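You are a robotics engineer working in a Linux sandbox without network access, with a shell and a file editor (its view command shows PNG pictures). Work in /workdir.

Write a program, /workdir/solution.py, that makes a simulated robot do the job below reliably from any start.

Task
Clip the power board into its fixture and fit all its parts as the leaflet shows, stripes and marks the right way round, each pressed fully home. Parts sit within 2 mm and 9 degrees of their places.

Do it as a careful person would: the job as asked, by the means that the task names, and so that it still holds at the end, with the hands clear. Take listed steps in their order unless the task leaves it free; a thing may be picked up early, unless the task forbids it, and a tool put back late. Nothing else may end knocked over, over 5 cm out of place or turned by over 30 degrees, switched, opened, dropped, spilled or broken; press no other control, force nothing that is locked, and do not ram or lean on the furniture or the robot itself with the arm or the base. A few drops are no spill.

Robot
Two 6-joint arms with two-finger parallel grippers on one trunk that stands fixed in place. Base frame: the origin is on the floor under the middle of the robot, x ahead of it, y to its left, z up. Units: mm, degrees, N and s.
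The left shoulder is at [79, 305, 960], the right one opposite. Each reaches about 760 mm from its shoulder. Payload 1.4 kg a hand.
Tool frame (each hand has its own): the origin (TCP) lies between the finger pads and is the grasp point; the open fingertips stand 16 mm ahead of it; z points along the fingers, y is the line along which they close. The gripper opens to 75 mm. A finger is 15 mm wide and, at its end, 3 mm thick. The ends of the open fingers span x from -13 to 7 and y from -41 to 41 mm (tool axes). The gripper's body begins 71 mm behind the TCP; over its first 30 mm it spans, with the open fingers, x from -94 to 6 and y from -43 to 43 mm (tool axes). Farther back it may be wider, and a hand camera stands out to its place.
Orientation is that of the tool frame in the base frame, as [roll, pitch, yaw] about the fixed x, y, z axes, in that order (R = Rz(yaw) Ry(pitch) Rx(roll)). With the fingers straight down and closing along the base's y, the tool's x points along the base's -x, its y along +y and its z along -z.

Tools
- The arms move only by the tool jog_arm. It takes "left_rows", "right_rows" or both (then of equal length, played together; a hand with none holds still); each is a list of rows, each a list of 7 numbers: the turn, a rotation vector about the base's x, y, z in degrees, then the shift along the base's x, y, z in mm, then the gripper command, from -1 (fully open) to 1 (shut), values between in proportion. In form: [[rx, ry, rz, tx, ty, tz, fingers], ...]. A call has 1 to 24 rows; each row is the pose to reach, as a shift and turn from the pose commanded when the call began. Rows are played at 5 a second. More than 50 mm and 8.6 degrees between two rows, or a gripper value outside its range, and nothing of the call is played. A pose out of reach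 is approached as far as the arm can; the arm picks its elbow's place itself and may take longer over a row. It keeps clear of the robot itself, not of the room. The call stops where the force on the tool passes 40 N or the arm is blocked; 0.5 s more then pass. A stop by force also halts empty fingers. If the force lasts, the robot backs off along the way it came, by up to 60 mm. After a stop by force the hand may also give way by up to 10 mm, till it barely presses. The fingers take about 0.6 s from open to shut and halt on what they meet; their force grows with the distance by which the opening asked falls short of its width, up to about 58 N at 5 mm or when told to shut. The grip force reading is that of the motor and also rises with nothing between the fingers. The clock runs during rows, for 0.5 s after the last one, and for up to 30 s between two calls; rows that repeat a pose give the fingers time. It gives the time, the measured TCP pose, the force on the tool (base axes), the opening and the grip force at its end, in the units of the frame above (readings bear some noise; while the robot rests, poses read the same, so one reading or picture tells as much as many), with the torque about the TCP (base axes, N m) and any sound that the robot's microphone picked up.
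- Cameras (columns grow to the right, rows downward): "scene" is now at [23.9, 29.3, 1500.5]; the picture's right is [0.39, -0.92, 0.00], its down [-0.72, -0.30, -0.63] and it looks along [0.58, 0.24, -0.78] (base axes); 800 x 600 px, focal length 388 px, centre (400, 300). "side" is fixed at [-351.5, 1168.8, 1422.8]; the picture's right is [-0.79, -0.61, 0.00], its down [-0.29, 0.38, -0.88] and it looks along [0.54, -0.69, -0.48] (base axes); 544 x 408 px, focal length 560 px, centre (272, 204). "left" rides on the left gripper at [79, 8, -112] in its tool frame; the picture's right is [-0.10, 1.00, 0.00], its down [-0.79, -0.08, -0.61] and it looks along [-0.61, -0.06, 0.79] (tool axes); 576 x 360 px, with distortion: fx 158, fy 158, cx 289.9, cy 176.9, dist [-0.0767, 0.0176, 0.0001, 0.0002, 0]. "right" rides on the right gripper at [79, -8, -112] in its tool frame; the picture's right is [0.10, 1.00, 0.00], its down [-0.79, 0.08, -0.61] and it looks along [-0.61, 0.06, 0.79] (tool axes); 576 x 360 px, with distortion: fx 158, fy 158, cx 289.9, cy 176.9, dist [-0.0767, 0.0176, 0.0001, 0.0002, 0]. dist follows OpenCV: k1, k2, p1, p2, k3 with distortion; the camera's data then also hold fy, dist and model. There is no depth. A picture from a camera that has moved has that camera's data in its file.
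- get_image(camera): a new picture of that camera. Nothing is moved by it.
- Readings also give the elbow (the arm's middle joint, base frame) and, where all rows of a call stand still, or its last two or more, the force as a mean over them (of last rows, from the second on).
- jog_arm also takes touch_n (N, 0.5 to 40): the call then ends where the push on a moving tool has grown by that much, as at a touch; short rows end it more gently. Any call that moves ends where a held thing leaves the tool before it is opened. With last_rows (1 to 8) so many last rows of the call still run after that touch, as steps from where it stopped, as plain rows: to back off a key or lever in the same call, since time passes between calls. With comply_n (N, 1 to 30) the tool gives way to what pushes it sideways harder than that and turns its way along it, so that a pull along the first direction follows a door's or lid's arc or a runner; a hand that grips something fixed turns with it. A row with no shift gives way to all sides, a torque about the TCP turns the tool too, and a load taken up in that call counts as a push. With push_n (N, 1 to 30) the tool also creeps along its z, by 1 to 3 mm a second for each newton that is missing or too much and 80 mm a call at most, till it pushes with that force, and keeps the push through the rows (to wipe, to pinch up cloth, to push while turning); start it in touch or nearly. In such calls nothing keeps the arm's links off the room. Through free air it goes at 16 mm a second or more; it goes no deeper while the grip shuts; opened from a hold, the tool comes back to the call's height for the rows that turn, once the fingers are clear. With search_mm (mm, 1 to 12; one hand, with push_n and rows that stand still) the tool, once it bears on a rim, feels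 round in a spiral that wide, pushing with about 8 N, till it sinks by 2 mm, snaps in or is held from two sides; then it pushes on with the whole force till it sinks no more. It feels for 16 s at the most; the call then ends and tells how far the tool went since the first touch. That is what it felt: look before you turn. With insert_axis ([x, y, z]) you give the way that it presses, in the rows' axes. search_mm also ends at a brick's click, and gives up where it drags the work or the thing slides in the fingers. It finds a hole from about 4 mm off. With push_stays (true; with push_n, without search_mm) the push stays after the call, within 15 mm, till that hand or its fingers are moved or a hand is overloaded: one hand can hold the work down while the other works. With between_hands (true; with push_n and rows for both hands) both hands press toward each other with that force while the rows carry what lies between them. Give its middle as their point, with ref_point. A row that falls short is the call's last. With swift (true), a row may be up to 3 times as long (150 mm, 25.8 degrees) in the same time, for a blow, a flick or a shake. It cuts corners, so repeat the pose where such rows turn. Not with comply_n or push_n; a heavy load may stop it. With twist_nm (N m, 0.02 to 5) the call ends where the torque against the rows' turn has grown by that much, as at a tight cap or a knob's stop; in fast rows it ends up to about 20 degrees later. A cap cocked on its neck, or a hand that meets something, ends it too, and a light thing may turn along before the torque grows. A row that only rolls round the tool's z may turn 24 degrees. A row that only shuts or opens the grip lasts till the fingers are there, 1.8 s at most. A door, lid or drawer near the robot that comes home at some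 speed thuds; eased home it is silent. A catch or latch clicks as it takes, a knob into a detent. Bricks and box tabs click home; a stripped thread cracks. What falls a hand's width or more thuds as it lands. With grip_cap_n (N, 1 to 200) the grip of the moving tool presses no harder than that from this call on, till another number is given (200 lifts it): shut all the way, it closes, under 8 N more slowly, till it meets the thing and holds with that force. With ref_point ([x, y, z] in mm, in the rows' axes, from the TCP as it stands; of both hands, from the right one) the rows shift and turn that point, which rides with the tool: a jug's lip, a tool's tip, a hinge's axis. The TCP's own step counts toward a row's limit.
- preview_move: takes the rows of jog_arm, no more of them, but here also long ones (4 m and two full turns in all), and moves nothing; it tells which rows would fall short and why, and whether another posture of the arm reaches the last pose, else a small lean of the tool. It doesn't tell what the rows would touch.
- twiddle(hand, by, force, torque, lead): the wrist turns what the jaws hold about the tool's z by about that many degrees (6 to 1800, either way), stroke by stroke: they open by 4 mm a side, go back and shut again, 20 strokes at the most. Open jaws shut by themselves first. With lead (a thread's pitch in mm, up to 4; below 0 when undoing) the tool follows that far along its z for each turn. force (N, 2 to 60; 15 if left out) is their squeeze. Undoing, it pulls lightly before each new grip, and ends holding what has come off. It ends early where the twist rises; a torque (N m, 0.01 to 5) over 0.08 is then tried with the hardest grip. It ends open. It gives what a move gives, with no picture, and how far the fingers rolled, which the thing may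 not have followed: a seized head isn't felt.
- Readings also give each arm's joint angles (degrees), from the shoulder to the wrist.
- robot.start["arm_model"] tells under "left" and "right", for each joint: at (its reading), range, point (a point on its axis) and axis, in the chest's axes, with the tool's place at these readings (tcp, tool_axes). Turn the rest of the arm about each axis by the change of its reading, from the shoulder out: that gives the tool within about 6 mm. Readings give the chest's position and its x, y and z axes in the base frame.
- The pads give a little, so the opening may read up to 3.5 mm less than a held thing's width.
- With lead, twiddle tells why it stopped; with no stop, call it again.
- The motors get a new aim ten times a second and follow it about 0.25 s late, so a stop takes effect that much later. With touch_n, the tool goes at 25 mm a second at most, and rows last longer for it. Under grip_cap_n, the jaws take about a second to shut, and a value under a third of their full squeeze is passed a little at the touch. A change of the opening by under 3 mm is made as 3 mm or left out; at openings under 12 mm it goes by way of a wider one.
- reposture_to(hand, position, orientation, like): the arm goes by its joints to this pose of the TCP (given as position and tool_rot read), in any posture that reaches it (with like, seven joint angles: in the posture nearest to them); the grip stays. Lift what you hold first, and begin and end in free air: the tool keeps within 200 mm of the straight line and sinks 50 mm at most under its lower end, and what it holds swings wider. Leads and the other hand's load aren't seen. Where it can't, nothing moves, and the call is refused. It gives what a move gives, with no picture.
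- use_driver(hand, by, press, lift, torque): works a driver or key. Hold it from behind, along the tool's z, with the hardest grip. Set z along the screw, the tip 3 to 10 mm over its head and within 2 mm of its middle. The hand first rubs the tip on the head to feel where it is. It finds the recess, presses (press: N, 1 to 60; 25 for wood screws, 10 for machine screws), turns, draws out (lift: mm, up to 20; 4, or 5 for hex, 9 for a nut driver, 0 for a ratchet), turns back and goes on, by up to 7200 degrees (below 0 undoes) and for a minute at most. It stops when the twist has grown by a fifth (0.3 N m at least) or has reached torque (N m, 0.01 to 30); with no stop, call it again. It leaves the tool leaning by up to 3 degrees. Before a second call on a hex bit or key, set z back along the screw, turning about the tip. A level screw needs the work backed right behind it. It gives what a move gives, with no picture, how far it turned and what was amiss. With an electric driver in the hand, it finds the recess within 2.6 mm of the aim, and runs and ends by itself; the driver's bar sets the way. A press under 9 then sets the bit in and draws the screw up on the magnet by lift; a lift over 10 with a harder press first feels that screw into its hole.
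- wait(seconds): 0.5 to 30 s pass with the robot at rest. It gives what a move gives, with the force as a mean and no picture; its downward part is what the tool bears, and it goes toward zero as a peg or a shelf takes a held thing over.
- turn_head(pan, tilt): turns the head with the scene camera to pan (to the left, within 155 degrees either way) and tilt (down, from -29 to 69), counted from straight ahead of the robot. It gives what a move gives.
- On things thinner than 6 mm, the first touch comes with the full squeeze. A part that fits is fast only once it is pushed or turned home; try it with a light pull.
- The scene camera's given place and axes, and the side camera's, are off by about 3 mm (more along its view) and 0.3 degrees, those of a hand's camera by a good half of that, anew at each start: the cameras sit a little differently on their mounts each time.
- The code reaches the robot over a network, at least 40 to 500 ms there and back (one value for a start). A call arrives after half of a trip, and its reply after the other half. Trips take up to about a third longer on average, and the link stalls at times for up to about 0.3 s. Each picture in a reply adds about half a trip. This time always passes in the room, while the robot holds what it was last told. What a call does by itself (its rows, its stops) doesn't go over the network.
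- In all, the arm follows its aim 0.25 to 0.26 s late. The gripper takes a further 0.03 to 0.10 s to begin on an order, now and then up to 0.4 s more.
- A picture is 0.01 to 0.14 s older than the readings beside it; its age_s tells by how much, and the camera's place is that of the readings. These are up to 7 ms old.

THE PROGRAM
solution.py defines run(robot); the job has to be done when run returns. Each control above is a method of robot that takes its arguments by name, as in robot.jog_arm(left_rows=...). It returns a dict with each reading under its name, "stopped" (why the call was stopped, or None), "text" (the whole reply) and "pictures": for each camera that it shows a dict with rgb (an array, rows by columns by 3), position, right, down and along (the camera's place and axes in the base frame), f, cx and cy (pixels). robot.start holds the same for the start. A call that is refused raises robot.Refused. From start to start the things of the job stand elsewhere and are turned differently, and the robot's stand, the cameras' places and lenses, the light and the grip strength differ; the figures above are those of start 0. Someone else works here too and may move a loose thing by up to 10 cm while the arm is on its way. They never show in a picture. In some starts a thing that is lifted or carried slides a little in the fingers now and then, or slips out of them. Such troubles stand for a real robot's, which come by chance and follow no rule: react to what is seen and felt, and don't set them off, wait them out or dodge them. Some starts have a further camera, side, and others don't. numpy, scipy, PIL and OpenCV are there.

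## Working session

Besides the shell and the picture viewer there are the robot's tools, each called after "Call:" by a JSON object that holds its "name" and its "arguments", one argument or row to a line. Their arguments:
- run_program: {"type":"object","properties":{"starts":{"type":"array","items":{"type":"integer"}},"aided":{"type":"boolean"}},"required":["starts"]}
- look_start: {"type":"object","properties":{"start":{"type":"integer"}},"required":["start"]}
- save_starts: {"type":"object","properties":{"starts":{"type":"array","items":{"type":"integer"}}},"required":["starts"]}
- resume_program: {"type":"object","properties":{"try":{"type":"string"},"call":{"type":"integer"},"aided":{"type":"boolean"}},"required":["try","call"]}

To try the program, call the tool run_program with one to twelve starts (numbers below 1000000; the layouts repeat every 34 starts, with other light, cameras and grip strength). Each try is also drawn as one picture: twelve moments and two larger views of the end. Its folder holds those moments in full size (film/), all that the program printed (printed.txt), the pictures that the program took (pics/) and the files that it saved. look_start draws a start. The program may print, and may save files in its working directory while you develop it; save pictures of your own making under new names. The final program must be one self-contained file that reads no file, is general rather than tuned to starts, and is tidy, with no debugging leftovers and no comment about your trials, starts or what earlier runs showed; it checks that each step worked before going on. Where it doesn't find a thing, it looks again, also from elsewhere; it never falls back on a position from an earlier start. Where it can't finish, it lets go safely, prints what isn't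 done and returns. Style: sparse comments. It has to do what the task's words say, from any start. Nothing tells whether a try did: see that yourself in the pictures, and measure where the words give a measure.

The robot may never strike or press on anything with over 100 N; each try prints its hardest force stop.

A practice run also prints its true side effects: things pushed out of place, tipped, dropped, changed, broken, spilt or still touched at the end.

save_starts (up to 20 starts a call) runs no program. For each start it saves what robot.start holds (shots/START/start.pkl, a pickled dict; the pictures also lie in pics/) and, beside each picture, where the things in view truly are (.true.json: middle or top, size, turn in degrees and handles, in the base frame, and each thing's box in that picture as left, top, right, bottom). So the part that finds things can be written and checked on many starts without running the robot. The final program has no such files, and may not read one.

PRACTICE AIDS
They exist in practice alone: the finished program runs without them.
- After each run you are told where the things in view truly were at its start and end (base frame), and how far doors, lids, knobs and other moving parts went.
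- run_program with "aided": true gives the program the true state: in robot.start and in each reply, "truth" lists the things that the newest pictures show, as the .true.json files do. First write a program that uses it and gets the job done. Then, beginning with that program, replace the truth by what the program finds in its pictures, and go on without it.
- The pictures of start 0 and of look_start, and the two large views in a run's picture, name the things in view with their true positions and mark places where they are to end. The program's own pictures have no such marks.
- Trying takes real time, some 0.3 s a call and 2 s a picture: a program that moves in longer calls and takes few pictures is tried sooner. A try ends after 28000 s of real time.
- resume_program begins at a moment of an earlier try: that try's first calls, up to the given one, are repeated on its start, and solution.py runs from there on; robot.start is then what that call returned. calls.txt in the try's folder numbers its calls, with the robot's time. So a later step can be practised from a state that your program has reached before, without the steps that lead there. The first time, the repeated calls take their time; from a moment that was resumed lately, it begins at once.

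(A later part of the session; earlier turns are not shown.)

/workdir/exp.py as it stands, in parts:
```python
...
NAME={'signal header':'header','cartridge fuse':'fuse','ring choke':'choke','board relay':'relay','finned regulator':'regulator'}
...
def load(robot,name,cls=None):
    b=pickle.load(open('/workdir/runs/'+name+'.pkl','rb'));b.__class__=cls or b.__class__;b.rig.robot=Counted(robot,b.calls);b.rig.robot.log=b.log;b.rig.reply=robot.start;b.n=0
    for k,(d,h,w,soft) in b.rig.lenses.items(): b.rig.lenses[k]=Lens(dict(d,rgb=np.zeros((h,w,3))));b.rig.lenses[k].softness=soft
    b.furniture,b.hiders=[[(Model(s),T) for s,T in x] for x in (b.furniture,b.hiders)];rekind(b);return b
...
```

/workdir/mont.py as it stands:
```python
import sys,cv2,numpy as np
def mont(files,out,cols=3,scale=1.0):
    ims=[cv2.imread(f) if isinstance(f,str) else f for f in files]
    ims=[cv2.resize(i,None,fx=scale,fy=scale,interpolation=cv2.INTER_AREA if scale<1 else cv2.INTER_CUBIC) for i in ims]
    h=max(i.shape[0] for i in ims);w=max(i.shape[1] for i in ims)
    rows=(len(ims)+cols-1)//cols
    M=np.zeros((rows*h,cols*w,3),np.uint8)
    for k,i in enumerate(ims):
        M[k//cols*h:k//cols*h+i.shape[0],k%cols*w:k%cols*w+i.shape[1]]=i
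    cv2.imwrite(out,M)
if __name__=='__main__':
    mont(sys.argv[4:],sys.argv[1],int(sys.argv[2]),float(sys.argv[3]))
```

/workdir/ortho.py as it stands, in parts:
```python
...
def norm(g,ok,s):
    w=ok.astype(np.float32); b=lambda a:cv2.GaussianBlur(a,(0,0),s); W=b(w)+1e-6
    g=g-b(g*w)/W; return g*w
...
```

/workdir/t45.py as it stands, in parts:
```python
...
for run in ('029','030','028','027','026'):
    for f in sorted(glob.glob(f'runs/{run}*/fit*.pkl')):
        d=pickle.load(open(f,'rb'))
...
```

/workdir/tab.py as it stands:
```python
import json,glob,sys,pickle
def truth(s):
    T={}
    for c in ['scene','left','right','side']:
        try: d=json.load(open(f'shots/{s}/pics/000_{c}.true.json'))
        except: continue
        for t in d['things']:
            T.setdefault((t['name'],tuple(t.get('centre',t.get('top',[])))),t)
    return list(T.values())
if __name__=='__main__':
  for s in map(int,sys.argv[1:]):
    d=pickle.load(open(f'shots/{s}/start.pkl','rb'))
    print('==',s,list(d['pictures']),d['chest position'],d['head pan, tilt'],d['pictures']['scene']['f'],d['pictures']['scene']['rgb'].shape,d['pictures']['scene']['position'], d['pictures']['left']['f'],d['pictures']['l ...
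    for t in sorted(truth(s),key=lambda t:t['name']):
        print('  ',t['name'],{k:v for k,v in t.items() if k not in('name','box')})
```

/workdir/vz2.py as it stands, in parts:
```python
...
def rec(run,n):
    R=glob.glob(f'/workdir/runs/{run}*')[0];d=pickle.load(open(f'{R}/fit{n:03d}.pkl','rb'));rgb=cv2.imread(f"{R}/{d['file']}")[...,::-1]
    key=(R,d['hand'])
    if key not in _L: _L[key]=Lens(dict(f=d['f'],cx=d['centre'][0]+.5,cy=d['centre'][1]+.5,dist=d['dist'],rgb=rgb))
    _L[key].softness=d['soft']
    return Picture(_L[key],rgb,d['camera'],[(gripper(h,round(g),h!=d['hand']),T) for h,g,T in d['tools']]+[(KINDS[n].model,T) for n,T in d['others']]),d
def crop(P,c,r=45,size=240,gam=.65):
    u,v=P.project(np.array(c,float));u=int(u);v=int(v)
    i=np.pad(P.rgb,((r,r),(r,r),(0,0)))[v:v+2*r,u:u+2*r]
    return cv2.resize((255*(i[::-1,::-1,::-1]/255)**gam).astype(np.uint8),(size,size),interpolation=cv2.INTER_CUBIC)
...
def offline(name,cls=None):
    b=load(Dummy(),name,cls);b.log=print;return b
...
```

Call:
{"name": "run_program", "arguments": {
  "starts": [2,3,4,9,13,15,18,23,24,25,26],
  "aided": true
}}

```text
start 2: the program ran to its end; ended at 158 s after 93 calls; force stops 0; side effects: none; picture: runs/038_start2/film.png
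truly, at the start (base frame, mm): power board middle [473.0, 330.0, 767.0], turned 65.0 degrees; signal header middle [305.0, -77.0, 746.0], turned -134.0 degrees; small capacitor middle [694.0, -66.0, 748.0], turned -51.0 degrees; small capacitor middle [608.0, -194.0, 748.0], turned 1.0 degrees; board relay middle [412.0, -99.0, 753.0], turned -104.0 degrees; board relay middle [576.0, -382.0, 753.0], turned -93.0 degrees; ring choke middle [260.0, 61.0, 756.0], turned 105.0 degrees; transformer middle [337.0, -352.0, 759.0], turned -155.0 degrees; three-way terminal middle [224.0, 409.0, 747.0], turned 72.0 degrees; four-way terminal middle [573.0, 20.0, 747.0], turned 79.0 degrees; large capacitor middle [430.0, 102.0, 754.0], turned -80.0 degrees; large capacitor middle [243.0, 272.0, 752.0], turned 82.0 degrees; finned regulator middle [268.0, -275.0, 751.0], turned -75.0 degrees; cartridge fuse middle [347.0, 111.0, 761.0], turned -106.0 degrees; front left swing clip middle [401.0, 185.0, 759.0], turned to 0.0 degrees (shut 0.0, open 90.0); front right swing clip middle [408.0, -33.0, 759.0], turned to 0.0 degrees (shut 0.0, open 90.0)
truly, at the end (base frame, mm): power board middle [473.0, 330.0, 767.0], turned 65.0 degrees; signal header middle [305.0, -77.0, 746.0], turned -134.0 degrees; small capacitor middle [694.0, -66.0, 748.0], turned -51.0 degrees; small capacitor middle [608.0, -194.0, 748.0], turned 1.0 degrees; board relay middle [412.0, -99.0, 753.0], turned -104.0 degrees; board relay middle [576.0, -382.0, 753.0], turned -93.0 degrees; ring choke middle [260.0, 61.0, 756.0], turned 105.0 degrees; transformer middle [337.0, -352.0, 759.0], turned -155.0 degrees; three-way terminal middle [224.0, 409.0, 747.0], turned 72.0 degrees; four-way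 terminal middle [573.0, 20.0, 747.0], turned 79.0 degrees; large capacitor middle [430.0, 102.0, 754.0], turned -80.0 degrees; large capacitor middle [243.0, 272.0, 752.0], turned 82.0 degrees; finned regulator middle [268.0, -275.0, 751.0], turned -75.0 degrees; cartridge fuse middle [347.0, 111.0, 761.0], turned -106.0 degrees; wide kitting plate middle [427.0, -224.0, 749.0], turned -88.0 degrees; back right swing clip middle [472.0, -31.0, 759.0], turned to 0.0 degrees (shut 0.0, open 90.0)
truly, parts that move: front left swing clip turns from 0 (shut) to 90 (open) degrees: 0 at the start, 0 to 0 on the way, 0 at the end; front right swing clip turns from 0 (shut) to 90 (open) degrees: 0 at the start, 0 to 0 on the way, 0 at the end; back left swing clip turns from 0 (shut) to 90 (open) degrees: 0 at the start, 0 to 0 on the way, 0 at the end; back right swing clip turns from 0 (shut) to 90 (open) degrees: 0 at the start, 0 to 0 on the way, 0 at the end

start 3: the program ran to its end; ended at 196 s after 112 calls; force stops 0; side effects: none; picture: runs/038_start3/film.png
truly, at the start (base frame, mm): power board middle [589.0, 427.0, 765.0], turned 32.0 degrees; signal header middle [287.0, -270.0, 746.0], turned 52.0 degrees; small capacitor middle [435.0, -20.0, 749.0], turned -1.0 degrees; small capacitor middle [565.0, -189.0, 748.0], turned -28.0 degrees; board relay middle [342.0, -17.0, 753.0], turned -155.0 degrees; board relay middle [296.0, 7.0, 753.0], turned -69.0 degrees; ring choke middle [362.0, 179.0, 756.0], turned -123.0 degrees; transformer middle [509.0, 22.0, 760.0], turned -133.0 degrees; three-way terminal middle [336.0, 513.0, 747.0], turned 170.0 degrees; four-way terminal middle [610.0, -257.0, 747.0], turned 53.0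 degrees; large capacitor middle [553.0, 226.0, 752.0], turned -32.0 degrees; large capacitor middle [320.0, 254.0, 752.0], turned 11.0 degrees; finned regulator middle [252.0, -155.0, 751.0], turned -143.0 degrees; cartridge fuse middle [311.0, 142.0, 745.0], turned -15.0 degrees; front right swing clip middle [433.0, -65.0, 759.0], turned to 0.0 degrees (shut 0.0, open 90.0); back right swing clip middle [496.0, -73.0, 759.0], turned to 0.0 degrees (shut 0.0, open 90.0)
truly, at the end (base frame, mm): power board middle [589.0, 427.0, 765.0], turned 32.0 degrees; signal header middle [287.0, -270.0, 746.0], turned 52.0 degrees; small capacitor middle [435.0, -20.0, 749.0], turned -1.0 degrees; small capacitor middle [565.0, -189.0, 748.0], turned -28.0 degrees; board relay middle [266.0, -76.0, 753.0], turned -154.0 degrees; board relay middle [296.0, 7.0, 753.0], turned -69.0 degrees; ring choke middle [362.0, 179.0, 756.0], turned -123.0 degrees; transformer middle [509.0, 22.0, 760.0], turned -133.0 degrees; three-way terminal middle [336.0, 513.0, 747.0], turned 170.0 degrees; four-way terminal middle [610.0, -257.0, 747.0], turned 53.0 degrees; large capacitor middle [553.0, 226.0, 752.0], turned -32.0 degrees; large capacitor middle [320.0, 254.0, 752.0], turned 11.0 degrees; finned regulator middle [252.0, -155.0, 751.0], turned -143.0 degrees; cartridge fuse middle [311.0, 142.0, 745.0], turned -15.0 degrees; back right swing clip middle [496.0, -73.0, 759.0], turned to 0.0 degrees (shut 0.0, open 90.0); board rest middle [551.0, 365.0, 748.0], turned -76.0 degrees
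truly, parts that move: front right swing clip turns from 0 (shut) to 90 (open) degrees: 0 at the start, 0 to 0 on the way, 0 at the end; back right swing clip turns from 0 (shut) to 90 (open) degrees: 0 at the start, 0 to 0 on the way, 0 at the end; front left swing clip turns from 0 (shut) to 90 (open) degrees: 0 at the start, 0 to 0 on the way, 0 at the end; back left swing clip turns from 0 (shut) to 90 (open) degrees: 0 at the start, 0 to 0 on the way, 0 at the end

start 4: the program ran to its end; ended at 157 s after 92 calls; force stops 0; side effects: none; picture: runs/038_start4/film.png
truly, at the start (base frame, mm): power board middle [605.0, 404.0, 766.0], turned -110.0 degrees; signal header middle [460.0, -381.0, 746.0], turned 174.0 degrees; small capacitor middle [443.0, -20.0, 749.0], turned 24.0 degrees; small capacitor middle [415.0, 34.0, 749.0], turned 60.0 degrees; board relay middle [199.0, -202.0, 753.0], turned -128.0 degrees; board relay middle [484.0, -227.0, 753.0], turned -66.0 degrees; ring choke middle [581.0, 189.0, 756.0], turned -68.0 degrees; transformer middle [359.0, -411.0, 759.0], turned 85.0 degrees; three-way terminal middle [299.0, 253.0, 747.0], turned -106.0 degrees; four-way terminal middle [217.0, -79.0, 747.0], turned -34.0 degrees; large capacitor middle [479.0, 225.0, 752.0], turned 23.0 degrees; large capacitor middle [465.0, 94.0, 754.0], turned 126.0 degrees; finned regulator middle [508.0, -148.0, 751.0], turned -59.0 degrees; cartridge fuse middle [407.0, -60.0, 757.0], turned -103.0 degrees; front right swing clip middle [375.0, -43.0, 759.0], turned to 0.0 degrees (shut 0.0, open 90.0); front left swing clip middle [423.0, 169.0, 759.0], turned to 0.0 degrees (shut 0.0, open 90.0)
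truly, at the end (base frame, mm): power board middle [605.0, 404.0, 766.0], turned -110.0 degrees; signal header middle [460.0, -381.0, 746.0], turned 174.0 degrees; small capacitor middle [443.0, -20.0, 749.0], turned 24.0 degrees; small capacitor middle [415.0, 34.0, 749.0], turned 60.0 degrees; board relay middle [199.0, -202.0, 753.0], turned -128.0 degrees; board relay middle [484.0, -227.0, 753.0], turned -66.0 degrees; ring choke middle [581.0, 189.0, 756.0], turned -68.0 degrees; transformer middle [359.0, -411.0, 759.0], turned 85.0 degrees; three-way terminal middle [299.0, 253.0, 747.0], turned -106.0 degrees; four-way terminal middle [217.0, -79.0, 747.0], turned -34.0 degrees; large capacitor middle [479.0, 225.0, 752.0], turned 23.0 degrees; large capacitor middle [465.0, 94.0, 754.0], turned 126.0 degrees; finned regulator middle [508.0, -148.0, 751.0], turned -59.0 degrees; cartridge fuse middle [407.0, -60.0, 757.0], turned -103.0 degrees; back left swing clip middle [485.0, 155.0, 759.0], turned to 0.0 degrees (shut 0.0, open 90.0); front left swing clip middle [423.0, 169.0, 759.0], turned to 0.0 degrees (shut 0.0, open 90.0)
truly, parts that move: front right swing clip turns from 0 (shut) to 90 (open) degrees: 0 at the start, 0 to 0 on the way, 0 at the end; front left swing clip turns from 0 (shut) to 90 (open) degrees: 0 at the start, 0 to 0 on the way, 0 at the end; back right swing clip turns from 0 (shut) to 90 (open) degrees: 0 at the start, 0 to 0 on the way, 0 at the end; back left swing clip turns from 0 (shut) to 90 (open) degrees: 0 at the start, 0 to 0 on the way, 0 at the end

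start 9: the program ran to its end; ended at 195 s after 108 calls; force stops 0; side effects: none; picture: runs/038_start9/film.png
truly, at the start (base frame, mm): power board middle [547.0, 376.0, 767.0], turned 97.0 degrees; signal header middle [469.0, -73.0, 746.0], turned 79.0 degrees; small capacitor middle [309.0, -65.0, 748.0], turned 170.0 degrees; small capacitor middle [370.0, -350.0, 748.0], turned 36.0 degrees; board relay middle [369.0, -95.0, 753.0], turned -54.0 degrees; board relay middle [607.0, 102.0, 753.0], turned -146.0 degrees; ring choke middle [256.0, 413.0, 756.0], turned -9.0 degrees; transformer middle [680.0, -126.0, 759.0], turned -99.0 degrees; three-way terminal middle [305.0, 389.0, 747.0], turned 91.0 degrees; four-way terminal middle [484.0, -369.0, 747.0], turned 79.0 degrees; large capacitor middle [437.0, 241.0, 752.0], turned 147.0 degrees; large capacitor middle [356.0, 161.0, 752.0], turned 155.0 degrees; finned regulator middle [322.0, -263.0, 751.0], turned 28.0 degrees; cartridge fuse middle [495.0, -292.0, 754.0], turned 52.0 degrees; narrow kitting plate middle [352.0, 402.0, 744.0], turned -79.0 degrees; front right swing clip middle [456.0, -38.0, 759.0], turned to 0.0 degrees (shut 0.0, open 90.0)
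truly, at the end (base frame, mm): power board middle [547.0, 376.0, 767.0], turned 97.0 degrees; signal header middle [469.0, -73.0, 746.0], turned 79.0 degrees; small capacitor middle [309.0, -65.0, 748.0], turned 170.0 degrees; small capacitor middle [370.0, -350.0, 748.0], turned 36.0 degrees; board relay middle [369.0, -95.0, 753.0], turned -54.0 degrees; board relay middle [607.0, 102.0, 753.0], turned -146.0 degrees; ring choke middle [256.0, 413.0, 756.0], turned -9.0 degrees; transformer middle [680.0, -126.0, 759.0], turned -99.0 degrees; three-way terminal middle [305.0, 389.0, 747.0], turned 91.0 degrees; four-way terminal middle [484.0, -369.0, 747.0], turned 79.0 degrees; large capacitor middle [441.0, 296.0, 752.0], turned -76.0 degrees; large capacitor middle [356.0, 161.0, 752.0], turned 155.0 degrees; finned regulator middle [322.0, -263.0, 751.0], turned 28.0 degrees; cartridge fuse middle [495.0, -292.0, 754.0], turned 52.0 degrees; back right swing clip middle [520.0, -33.0, 759.0], turned to 0.0 degrees (shut 0.0, open 90.0); wide kitting plate middle [482.0, -223.0, 749.0], turned -84.0 degrees
truly, parts that move: front right swing clip turns from 0 (shut) to 90 (open) degrees: 0 at the start, 0 to 0 on the way, 0 at the end; front left swing clip turns from 0 (shut) to 90 (open) degrees: 0 at the start, 0 to 0 on the way, 0 at the end; back left swing clip turns from 0 (shut) to 90 (open) degrees: 0 at the start, 0 to 0 on the way, 0 at the end; back right swing clip turns from 0 (shut) to 90 (open) degrees: 0 at the start, 0 to 0 on the way, 0 at the end

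start 13: the program ran to its end; ended at 176 s after 101 calls; force stops 0; side effects: none; picture: runs/038_start13/film.png
truly, at the start (base frame, mm): power board middle [715.0, 42.0, 765.0], turned 77.0 degrees; signal header middle [403.0, -430.0, 746.0], turned -91.0 degrees; small capacitor middle [358.0, -185.0, 748.0], turned 76.0 degrees; small capacitor middle [258.0, -425.0, 748.0], turned -114.0 degrees; board relay middle [228.0, -669.0, 753.0], turned 160.0 degrees; board relay middle [210.0, -429.0, 753.0], turned 93.0 degrees; ring choke middle [347.0, -262.0, 756.0], turned 75.0 degrees; transformer middle [280.0, -300.0, 759.0], turned -37.0 degrees; three-way terminal middle [480.0, 39.0, 747.0], turned -128.0 degrees; four-way terminal middle [565.0, -575.0, 747.0], turned 162.0 degrees; large capacitor middle [541.0, -311.0, 754.0], turned 142.0 degrees; large capacitor middle [440.0, -61.0, 752.0], turned 110.0 degrees; finned regulator middle [512.0, -356.0, 754.0], turned -37.0 degrees; cartridge fuse middle [624.0, -359.0, 745.0], turned -139.0 degrees; front right swing clip middle [422.0, -359.0, 759.0], turned to 0.0 degrees (shut 0.0, open 90.0); wide kitting plate middle [331.0, -531.0, 749.0], turned -118.0 degrees
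truly, at the end (base frame, mm): power board middle [715.0, 42.0, 765.0], turned 77.0 degrees; signal header middle [403.0, -430.0, 746.0], turned -91.0 degrees; small capacitor middle [358.0, -185.0, 748.0], turned 76.0 degrees; small capacitor middle [258.0, -425.0, 748.0], turned -114.0 degrees; board relay middle [228.0, -669.0, 753.0], turned 160.0 degrees; board relay middle [210.0, -429.0, 753.0], turned 93.0 degrees; ring choke middle [347.0, -262.0, 756.0], turned 75.0 degrees; transformer middle [280.0, -300.0, 759.0], turned -37.0 degrees; three-way terminal middle [480.0, 39.0, 747.0], turned -128.0 degrees; four-way terminal middle [565.0, -575.0, 747.0], turned 162.0 degrees; large capacitor middle [541.0, -311.0, 754.0], turned 142.0 degrees; large capacitor middle [440.0, -61.0, 752.0], turned 110.0 degrees; finned regulator middle [512.0, -356.0, 754.0], turned -37.0 degrees; cartridge fuse middle [624.0, -359.0, 745.0], turned -139.0 degrees; narrow kitting plate middle [574.0, 34.0, 744.0], turned -122.0 degrees; front right swing clip middle [422.0, -359.0, 759.0], turned to 0.0 degrees (shut 0.0, open 90.0)
truly, parts that move: front right swing clip turns from 0 (shut) to 90 (open) degrees: 0 at the start, 0 to 0 on the way, 0 at the end; front left swing clip turns from 0 (shut) to 90 (open) degrees: 0 at the start, 0 to 0 on the way, 0 at the end; back left swing clip turns from 0 (shut) to 90 (open) degrees: 0 at the start, 0 to 0 on the way, 0 at the end; back right swing clip turns from 0 (shut) to 90 (open) degrees: 0 at the start, 0 to 0 on the way, 0 at the end

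start 15: the program ran to its end; ended at 191 s after 98 calls; force stops 0; side effects: none; picture: runs/038_start15/film.png
truly, at the start (base frame, mm): power board middle [607.0, 344.0, 765.0], turned 58.0 degrees; signal header middle [420.0, -438.0, 746.0], turned 145.0 degrees; small capacitor middle [245.0, -371.0, 748.0], turned -8.0 degrees; small capacitor middle [497.0, -131.0, 748.0], turned 78.0 degrees; board relay middle [280.0, -35.0, 753.0], turned 151.0 degrees; board relay middle [538.0, -186.0, 753.0], turned -94.0 degrees; ring choke middle [465.0, 175.0, 756.0], turned 5.0 degrees; transformer middle [573.0, -130.0, 759.0], turned 106.0 degrees; three-way terminal middle [247.0, 97.0, 747.0], turned -84.0 degrees; four-way terminal middle [198.0, -418.0, 747.0], turned -162.0 degrees; large capacitor middle [419.0, -7.0, 754.0], turned 143.0 degrees; large capacitor middle [310.0, 187.0, 752.0], turned 108.0 degrees; finned regulator middle [216.0, -188.0, 751.0], turned 11.0 degrees; cartridge fuse middle [387.0, -108.0, 753.0], turned 66.0 degrees; front right swing clip middle [374.0, -73.0, 759.0], turned to 0.0 degrees (shut 0.0, open 90.0); wide kitting plate middle [350.0, -263.0, 749.0], turned -101.0 degrees
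truly, at the end (base frame, mm): power board middle [607.0, 344.0, 765.0], turned 58.0 degrees; signal header middle [420.0, -438.0, 746.0], turned 145.0 degrees; small capacitor middle [245.0, -371.0, 748.0], turned -8.0 degrees; small capacitor middle [497.0, -131.0, 748.0], turned 78.0 degrees; board relay middle [280.0, -35.0, 753.0], turned 151.0 degrees; board relay middle [538.0, -186.0, 753.0], turned -94.0 degrees; ring choke middle [465.0, 175.0, 756.0], turned 5.0 degrees; transformer middle [550.0, -50.0, 759.0], turned 105.0 degrees; three-way terminal middle [247.0, 97.0, 747.0], turned -84.0 degrees; four-way terminal middle [198.0, -418.0, 747.0], turned -162.0 degrees; large capacitor middle [419.0, -7.0, 754.0], turned 143.0 degrees; large capacitor middle [310.0, 187.0, 752.0], turned 108.0 degrees; finned regulator middle [216.0, -188.0, 751.0], turned 11.0 degrees; cartridge fuse middle [387.0, -108.0, 753.0], turned 66.0 degrees; front right swing clip middle [374.0, -73.0, 759.0], turned to 0.0 degrees (shut 0.0, open 90.0); front left swing clip middle [415.0, 141.0, 759.0], turned to 0.0 degrees (shut 0.0, open 90.0)
truly, parts that move: front right swing clip turns from 0 (shut) to 90 (open) degrees: 0 at the start, 0 to 0 on the way, 0 at the end; front left swing clip turns from 0 (shut) to 90 (open) degrees: 0 at the start, 0 to 0 on the way, 0 at the end; back left swing clip turns from 0 (shut) to 90 (open) degrees: 0 at the start, 0 to 0 on the way, 0 at the end; back right swing clip turns from 0 (shut) to 90 (open) degrees: 0 at the start, 0 to 0 on the way, 0 at the end

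start 18: the program ran to its end; ended at 189 s after 121 calls; force stops 0; side effects: none; picture: runs/038_start18/film.png
truly, at the start (base frame, mm): power board middle [492.0, 273.0, 767.0], turned 171.0 degrees; signal header middle [362.0, -146.0, 746.0], turned -40.0 degrees; small capacitor middle [435.0, 35.0, 749.0], turned 42.0 degrees; small capacitor middle [335.0, -290.0, 748.0], turned -20.0 degrees; board relay middle [490.0, -113.0, 753.0], turned -56.0 degrees; board relay middle [354.0, -74.0, 753.0], turned 67.0 degrees; ring choke middle [505.0, 121.0, 758.0], turned 128.0 degrees; transformer middle [609.0, 11.0, 759.0], turned -58.0 degrees; three-way terminal middle [360.0, 414.0, 747.0], turned 85.0 degrees; four-way terminal middle [640.0, -263.0, 747.0], turned 135.0 degrees; large capacitor middle [360.0, 73.0, 752.0], turned 21.0 degrees; large capacitor middle [654.0, 390.0, 752.0], turned 52.0 degrees; finned regulator middle [355.0, -233.0, 751.0], turned 165.0 degrees; cartridge fuse middle [501.0, -219.0, 754.0], turned -109.0 degrees; front left swing clip middle [424.0, 159.0, 759.0], turned to 0.0 degrees (shut 0.0, open 90.0); back left swing clip middle [487.0, 170.0, 759.0], turned to 0.0 degrees (shut 0.0, open 90.0)
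truly, at the end (base frame, mm): power board middle [492.0, 273.0, 767.0], turned 171.0 degrees; signal header middle [362.0, -146.0, 746.0], turned -40.0 degrees; small capacitor middle [435.0, 35.0, 749.0], turned 42.0 degrees; small capacitor middle [335.0, -290.0, 748.0], turned -20.0 degrees; board relay middle [490.0, -113.0, 753.0], turned -56.0 degrees; board relay middle [354.0, -74.0, 753.0], turned 67.0 degrees; ring choke middle [505.0, 121.0, 758.0], turned 128.0 degrees; transformer middle [609.0, 11.0, 759.0], turned -58.0 degrees; three-way terminal middle [360.0, 414.0, 747.0], turned 85.0 degrees; four-way terminal middle [640.0, -263.0, 747.0], turned 135.0 degrees; large capacitor middle [360.0, 73.0, 752.0], turned 21.0 degrees; large capacitor middle [654.0, 390.0, 752.0], turned 52.0 degrees; finned regulator middle [355.0, -233.0, 751.0], turned 165.0 degrees; cartridge fuse middle [501.0, -219.0, 754.0], turned -109.0 degrees; board rest middle [474.0, 366.0, 748.0], turned -81.0 degrees; power board leaflet middle [789.0, 11.0, 873.0], turned -76.0 degrees
truly, parts that move: front left swing clip turns from 0 (shut) to 90 (open) degrees: 0 at the start, 0 to 0 on the way, 0 at the end; back left swing clip turns from 0 (shut) to 90 (open) degrees: 0 at the start, 0 to 0 on the way, 0 at the end; front right swing clip turns from 0 (shut) to 90 (open) degrees: 0 at the start, 0 to 0 on the way, 0 at the end; back right swing clip turns from 0 (shut) to 90 (open) degrees: 0 at the start, 0 to 0 on the way, 0 at the end

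start 23: the program ran to its end; ended at 156 s after 98 calls; force stops 0; side effects: none; picture: runs/038_start23/film.png
truly, at the start (base frame, mm): power board middle [561.0, 473.0, 763.0], turned -179.0 degrees; signal header middle [423.0, -83.0, 746.0], turned 145.0 degrees; small capacitor middle [446.0, 145.0, 749.0], turned 87.0 degrees; small capacitor middle [463.0, -247.0, 748.0], turned -101.0 degrees; board relay middle [496.0, 43.0, 754.0], turned 81.0 degrees; board relay middle [327.0, 74.0, 753.0], turned 2.0 degrees; ring choke middle [539.0, 134.0, 759.0], turned 117.0 degrees; transformer middle [653.0, -25.0, 759.0], turned -4.0 degrees; three-way terminal middle [332.0, 152.0, 747.0], turned 133.0 degrees; four-way terminal middle [369.0, -267.0, 747.0], turned -115.0 degrees; large capacitor middle [255.0, 379.0, 752.0], turned 103.0 degrees; large capacitor middle [484.0, 141.0, 754.0], turned 8.0 degrees; finned regulator middle [351.0, 4.0, 751.0], turned -34.0 degrees; cartridge fuse middle [440.0, 216.0, 757.0], turned -155.0 degrees; narrow kitting plate middle [341.0, 381.0, 744.0], turned -81.0 degrees; front right swing clip middle [482.0, -16.0, 759.0], turned to 0.0 degrees (shut 0.0, open 90.0)
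truly, at the end (base frame, mm): power board middle [561.0, 473.0, 763.0], turned -179.0 degrees; signal header middle [423.0, -83.0, 746.0], turned 145.0 degrees; small capacitor middle [446.0, 145.0, 749.0], turned 87.0 degrees; small capacitor middle [463.0, -247.0, 748.0], turned -101.0 degrees; board relay middle [496.0, 43.0, 754.0], turned 81.0 degrees; board relay middle [327.0, 74.0, 753.0], turned 2.0 degrees; ring choke middle [539.0, 134.0, 759.0], turned 117.0 degrees; transformer middle [653.0, -25.0, 759.0], turned -4.0 degrees; three-way terminal middle [332.0, 152.0, 747.0], turned 133.0 degrees; four-way terminal middle [369.0, -267.0, 747.0], turned -115.0 degrees; large capacitor middle [255.0, 379.0, 752.0], turned 103.0 degrees; large capacitor middle [484.0, 141.0, 754.0], turned 8.0 degrees; finned regulator middle [351.0, 4.0, 751.0], turned -34.0 degrees; cartridge fuse middle [440.0, 216.0, 757.0], turned -155.0 degrees; front right swing clip middle [482.0, -16.0, 759.0], turned to 0.0 degrees (shut 0.0, open 90.0); back right swing clip middle [545.0, -6.0, 759.0], turned to 0.0 degrees (shut 0.0, open 90.0)
truly, parts that move: front right swing clip turns from 0 (shut) to 90 (open) degrees: 0 at the start, 0 to 0 on the way, 0 at the end; back right swing clip turns from 0 (shut) to 90 (open) degrees: 0 at the start, 0 to 0 on the way, 0 at the end; front left swing clip turns from 0 (shut) to 90 (open) degrees: 0 at the start, 0 to 0 on the way, 0 at the end; back left swing clip turns from 0 (shut) to 90 (open) degrees: 0 at the start, 0 to 0 on the way, 0 at the end

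start 24: the program ran to its end; ended at 201 s after 106 calls; force stops 0; side effects: none; picture: runs/038_start24/film.png
truly, at the start (base frame, mm): power board middle [548.0, 269.0, 766.0], turned -100.0 degrees; signal header middle [471.0, -248.0, 754.0], turned -145.0 degrees; small capacitor middle [684.0, -143.0, 748.0], turned -175.0 degrees; small capacitor middle [639.0, -121.0, 748.0], turned 177.0 degrees; board relay middle [365.0, -41.0, 753.0], turned 137.0 degrees; board relay middle [523.0, -32.0, 754.0], turned -55.0 degrees; ring choke middle [343.0, 410.0, 756.0], turned -163.0 degrees; transformer middle [607.0, -380.0, 762.0], turned 135.0 degrees; three-way terminal middle [354.0, 193.0, 756.0], turned 105.0 degrees; four-way terminal middle [377.0, -130.0, 747.0], turned 148.0 degrees; large capacitor middle [417.0, 559.0, 752.0], turned -113.0 degrees; large capacitor middle [509.0, 34.0, 754.0], turned -176.0 degrees; finned regulator middle [385.0, -334.0, 751.0], turned 52.0 degrees; cartridge fuse middle [356.0, 58.0, 745.0], turned 33.0 degrees; narrow kitting plate middle [354.0, 232.0, 744.0], turned -93.0 degrees; front left swing clip middle [469.0, 145.0, 759.0], turned to 0.0 degrees (shut 0.0, open 90.0)
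truly, at the end (base frame, mm): power board middle [548.0, 269.0, 766.0], turned -100.0 degrees; signal header middle [471.0, -248.0, 754.0], turned -145.0 degrees; small capacitor middle [684.0, -143.0, 748.0], turned -175.0 degrees; small capacitor middle [639.0, -121.0, 748.0], turned 177.0 degrees; board relay middle [365.0, -41.0, 753.0], turned 137.0 degrees; board relay middle [523.0, -32.0, 754.0], turned -55.0 degrees; ring choke middle [343.0, 410.0, 756.0], turned -163.0 degrees; transformer middle [607.0, -380.0, 762.0], turned 135.0 degrees; three-way terminal middle [354.0, 193.0, 756.0], turned 105.0 degrees; four-way terminal middle [377.0, -130.0, 747.0], turned 148.0 degrees; large capacitor middle [417.0, 559.0, 752.0], turned -113.0 degrees; large capacitor middle [509.0, 34.0, 754.0], turned -176.0 degrees; finned regulator middle [385.0, -334.0, 751.0], turned 52.0 degrees; cartridge fuse middle [356.0, 58.0, 745.0], turned 33.0 degrees; front right swing clip middle [500.0, -71.0, 759.0], turned to 0.0 degrees (shut 0.0, open 90.0); back right swing clip middle [563.0, -62.0, 759.0], turned to 0.0 degrees (shut 0.0, open 90.0)
truly, parts that move: front left swing clip turns from 0 (shut) to 90 (open) degrees: 0 at the start, 0 to 0 on the way, 0 at the end; front right swing clip turns from 0 (shut) to 90 (open) degrees: 0 at the start, 0 to 0 on the way, 0 at the end; back right swing clip turns from 0 (shut) to 90 (open) degrees: 0 at the start, 0 to 0 on the way, 0 at the end; back left swing clip turns from 0 (shut) to 90 (open) degrees: 0 at the start, 0 to 0 on the way, 0 at the end

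start 25: the program ran to its end; ended at 177 s after 106 calls; force stops 0; side effects: none; picture: runs/038_start25/film.png
truly, at the start (base frame, mm): power board middle [342.0, 422.0, 756.0], turned 46.0 degrees; signal header middle [334.0, -520.0, 746.0], turned -119.0 degrees; small capacitor middle [344.0, -216.0, 748.0], turned 153.0 degrees; small capacitor middle [558.0, -238.0, 748.0], turned -146.0 degrees; board relay middle [254.0, -392.0, 753.0], turned -164.0 degrees; board relay middle [213.0, -187.0, 753.0], turned 174.0 degrees; ring choke middle [568.0, -4.0, 756.0], turned 139.0 degrees; transformer middle [241.0, -45.0, 759.0], turned 39.0 degrees; three-way terminal middle [210.0, 141.0, 747.0], turned -152.0 degrees; four-way terminal middle [256.0, -281.0, 747.0], turned -68.0 degrees; large capacitor middle [436.0, 48.0, 754.0], turned -163.0 degrees; large capacitor middle [267.0, -202.0, 752.0], turned -168.0 degrees; finned regulator middle [633.0, -273.0, 751.0], turned -42.0 degrees; cartridge fuse middle [399.0, -281.0, 754.0], turned -28.0 degrees; front left swing clip middle [358.0, 91.0, 759.0], turned to 0.0 degrees (shut 0.0, open 90.0); front right swing clip middle [374.0, -127.0, 759.0], turned to 0.0 degrees (shut 0.0, open 90.0)
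truly, at the end (base frame, mm): power board middle [342.0, 422.0, 756.0], turned 46.0 degrees; signal header middle [334.0, -520.0, 746.0], turned -119.0 degrees; small capacitor middle [344.0, -216.0, 748.0], turned 153.0 degrees; small capacitor middle [558.0, -238.0, 748.0], turned -146.0 degrees; board relay middle [254.0, -392.0, 753.0], turned -164.0 degrees; board relay middle [213.0, -187.0, 753.0], turned 174.0 degrees; ring choke middle [568.0, -4.0, 756.0], turned 139.0 degrees; transformer middle [241.0, -45.0, 759.0], turned 39.0 degrees; three-way terminal middle [210.0, 141.0, 747.0], turned -152.0 degrees; four-way terminal middle [256.0, -281.0, 747.0], turned -68.0 degrees; large capacitor middle [436.0, 48.0, 754.0], turned -163.0 degrees; large capacitor middle [267.0, -202.0, 752.0], turned -168.0 degrees; finned regulator middle [633.0, -273.0, 751.0], turned -42.0 degrees; cartridge fuse middle [399.0, -281.0, 754.0], turned -28.0 degrees; back right swing clip middle [438.0, -122.0, 759.0], turned to 0.0 degrees (shut 0.0, open 90.0); front left swing clip middle [358.0, 91.0, 759.0], turned to 0.0 degrees (shut 0.0, open 90.0)
truly, parts that move: front left swing clip turns from 0 (shut) to 90 (open) degrees: 0 at the start, 0 to 0 on the way, 0 at the end; front right swing clip turns from 0 (shut) to 90 (open) degrees: 0 at the start, 0 to 0 on the way, 0 at the end; back right swing clip turns from 0 (shut) to 90 (open) degrees: 0 at the start, 0 to 0 on the way, 0 at the end; back left swing clip turns from 0 (shut) to 90 (open) degrees: 0 at the start, 0 to 0 on the way, 0 at the end

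start 26: the program ran to its end; ended at 163 s after 114 calls; force stops 0; side effects: none; picture: runs/038_start26/film.png
truly, at the start (base frame, mm): power board middle [615.0, 329.0, 764.0], turned -84.0 degrees; signal header middle [531.0, 157.0, 748.0], turned 111.0 degrees; small capacitor middle [706.0, -103.0, 748.0], turned -36.0 degrees; small capacitor middle [417.0, -131.0, 748.0], turned -145.0 degrees; board relay middle [440.0, -36.0, 753.0], turned -1.0 degrees; board relay middle [693.0, -303.0, 753.0], turned 129.0 degrees; ring choke middle [359.0, 63.0, 756.0], turned 80.0 degrees; transformer middle [487.0, -238.0, 760.0], turned 123.0 degrees; three-way terminal middle [304.0, 271.0, 747.0], turned 98.0 degrees; four-way terminal middle [394.0, 5.0, 747.0], turned 11.0 degrees; large capacitor middle [418.0, 587.0, 752.0], turned 100.0 degrees; large capacitor middle [349.0, 169.0, 752.0], turned -93.0 degrees; finned regulator middle [573.0, -319.0, 751.0], turned 109.0 degrees; cartridge fuse middle [571.0, 85.0, 747.0], turned 11.0 degrees; front left swing clip middle [476.0, 231.0, 759.0], turned to 0.0 degrees (shut 0.0, open 90.0); front right swing clip middle [526.0, 19.0, 759.0], turned to 0.0 degrees (shut 0.0, open 90.0)
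truly, at the end (base frame, mm): power board middle [615.0, 329.0, 764.0], turned -84.0 degrees; signal header middle [531.0, 157.0, 748.0], turned 111.0 degrees; small capacitor middle [706.0, -103.0, 748.0], turned -36.0 degrees; small capacitor middle [417.0, -131.0, 748.0], turned -145.0 degrees; board relay middle [440.0, -36.0, 753.0], turned -1.0 degrees; board relay middle [693.0, -303.0, 753.0], turned 129.0 degrees; ring choke middle [359.0, 63.0, 756.0], turned 80.0 degrees; transformer middle [487.0, -238.0, 760.0], turned 123.0 degrees; three-way terminal middle [304.0, 271.0, 747.0], turned 98.0 degrees; four-way terminal middle [394.0, 5.0, 747.0], turned 11.0 degrees; large capacitor middle [418.0, 587.0, 752.0], turned 100.0 degrees; large capacitor middle [349.0, 169.0, 752.0], turned -93.0 degrees; finned regulator middle [573.0, -319.0, 751.0], turned 109.0 degrees; cartridge fuse middle [571.0, 85.0, 747.0], turned 11.0 degrees; front right swing clip middle [526.0, 19.0, 759.0], turned to 0.0 degrees (shut 0.0, open 90.0); front left swing clip middle [476.0, 231.0, 759.0], turned to 0.0 degrees (shut 0.0, open 90.0)
truly, parts that move: front left swing clip turns from 0 (shut) to 90 (open) degrees: 0 at the start, 0 to 0 on the way, 0 at the end; front right swing clip turns from 0 (shut) to 90 (open) degrees: 0 at the start, 0 to 0 on the way, 0 at the end; back left swing clip turns from 0 (shut) to 90 (open) degrees: 0 at the start, 0 to 0 on the way, 0 at the end; back right swing clip turns from 0 (shut) to 90 (open) degrees: 0 at the start, 0 to 0 on the way, 0 at the end
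```

```bash
cd /workdir; for d in runs/038*; do echo $d $(grep -c ident $d/log.txt) $(grep -E "TROUBLE|FAILED|!!" $d/log.txt | cut -c1-100 | head -3) $(tail -1 $d/log.txt); done
```

```text
runs/038_start13 16 176 == end call 101 cpu 16 MB 195
runs/038_start15 15 190 == end call 98 cpu 18 MB 194
runs/038_start18 20 188 == end call 121 cpu 18 MB 193
runs/038_start2 14 158 == end call 93 cpu 18 MB 192
runs/038_start23 15 156 == end call 98 cpu 16 MB 192
runs/038_start24 17 201 == end call 106 cpu 16 MB 194
runs/038_start25 17 177 == end call 106 cpu 18 MB 193
runs/038_start26 19 163 == end call 114 cpu 17 MB 195
runs/038_start3 19 196 == end call 112 cpu 18 MB 193
runs/038_start4 13 156 == end call 92 cpu 16 MB 194
runs/038_start9 17 195 == end call 108 cpu 17 MB 196
```

```bash
cd /workdir && cat > ds.py <<'E'
from vz2 import *
from tab import truth
def bench(R):
    st=sorted(glob.glob(R+'/state*'),key=lambda f:int(f.split('state')[-1][:-4]))[-1];return offline(st[5:-4])
def cases(runs='038'):
    for R in sorted(glob.glob(f'runs/{runs}*')):
        s=int(R.split('start')[-1]);b=bench(R);tr={}
        T0=[dict(t,name=NAME.get(t['name'],t['name'])) for t in truth(s)];T0=[t for t in T0 if t['name'] in KINDS]
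        for f in sorted(glob.glob(R+'/fit*.pkl')):
            d=pickle.load(open(f,'rb'))
            if 'place' not in d: continue
            now=[dict(t,name=NAME.get(t['name'],t['name'])) for t in d['true']];now=[t for t in now if t['name'] in KINDS]
            t=min(now,key=lambda t:norm(t['centre'][:2]-d['place'][:2]),default=None)
            if t and norm(t['centre'][:2]-d['place'][:2])>34: t=None
            yield R[5:],int(f.split('fit')[-1][:-4]),b,d,t,T0
if __name__=='__main__':
    by={}
    for R,n,b,d,t,T0 in cases():
        by.setdefault(R,(T0,[]))[1].append(d['place'][:2])
    ims=[]
    for R,(T0,pl) in by.items():
        print(R,len(T0),[(t['name'],t['centre'],int(norm(np.array(pl)-t['centre'][:2],axis=1).min())) for t in T0 if norm(np.array(pl)-t['centre'][:2],axis=1).min()>17])
    for R,n,b,d,t,T0 in cases():
        if not t and d['k']==0:
            i=crop(rec(R,n)[0],d['place'],40,110);cv2.putText(i,f'{R[9:]}:{n}',(2,12),0,.4,(0,255,255),1);ims.append(i)
    mont(ims,'v/a.png',10,1)
E
rm -f v/*; python ds.py
```

```text
038_start13 13 [('relay', [228.0, -669.0, 753.0], 213), ('regulator', [512.0, -356.0, 754.0], 25)]
038_start15 13 [('four-way terminal', [198.0, -418.0, 747.0], 17)]
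038_start18 13 []
038_start2 13 [('fuse', [347.0, 111.0, 761.0], 83)]
038_start23 13 []
038_start24 13 [('transformer', [607.0, -380.0, 762.0], 17)]
038_start25 13 []
038_start26 13 [('transformer', [487.0, -238.0, 760.0], 19)]
038_start3 13 [('large capacitor', [553.0, 226.0, 752.0], 17)]
038_start4 13 [('relay', [199.0, -202.0, 753.0], 110)]
038_start9 13 [('regulator', [322.0, -263.0, 751.0], 17)]
```

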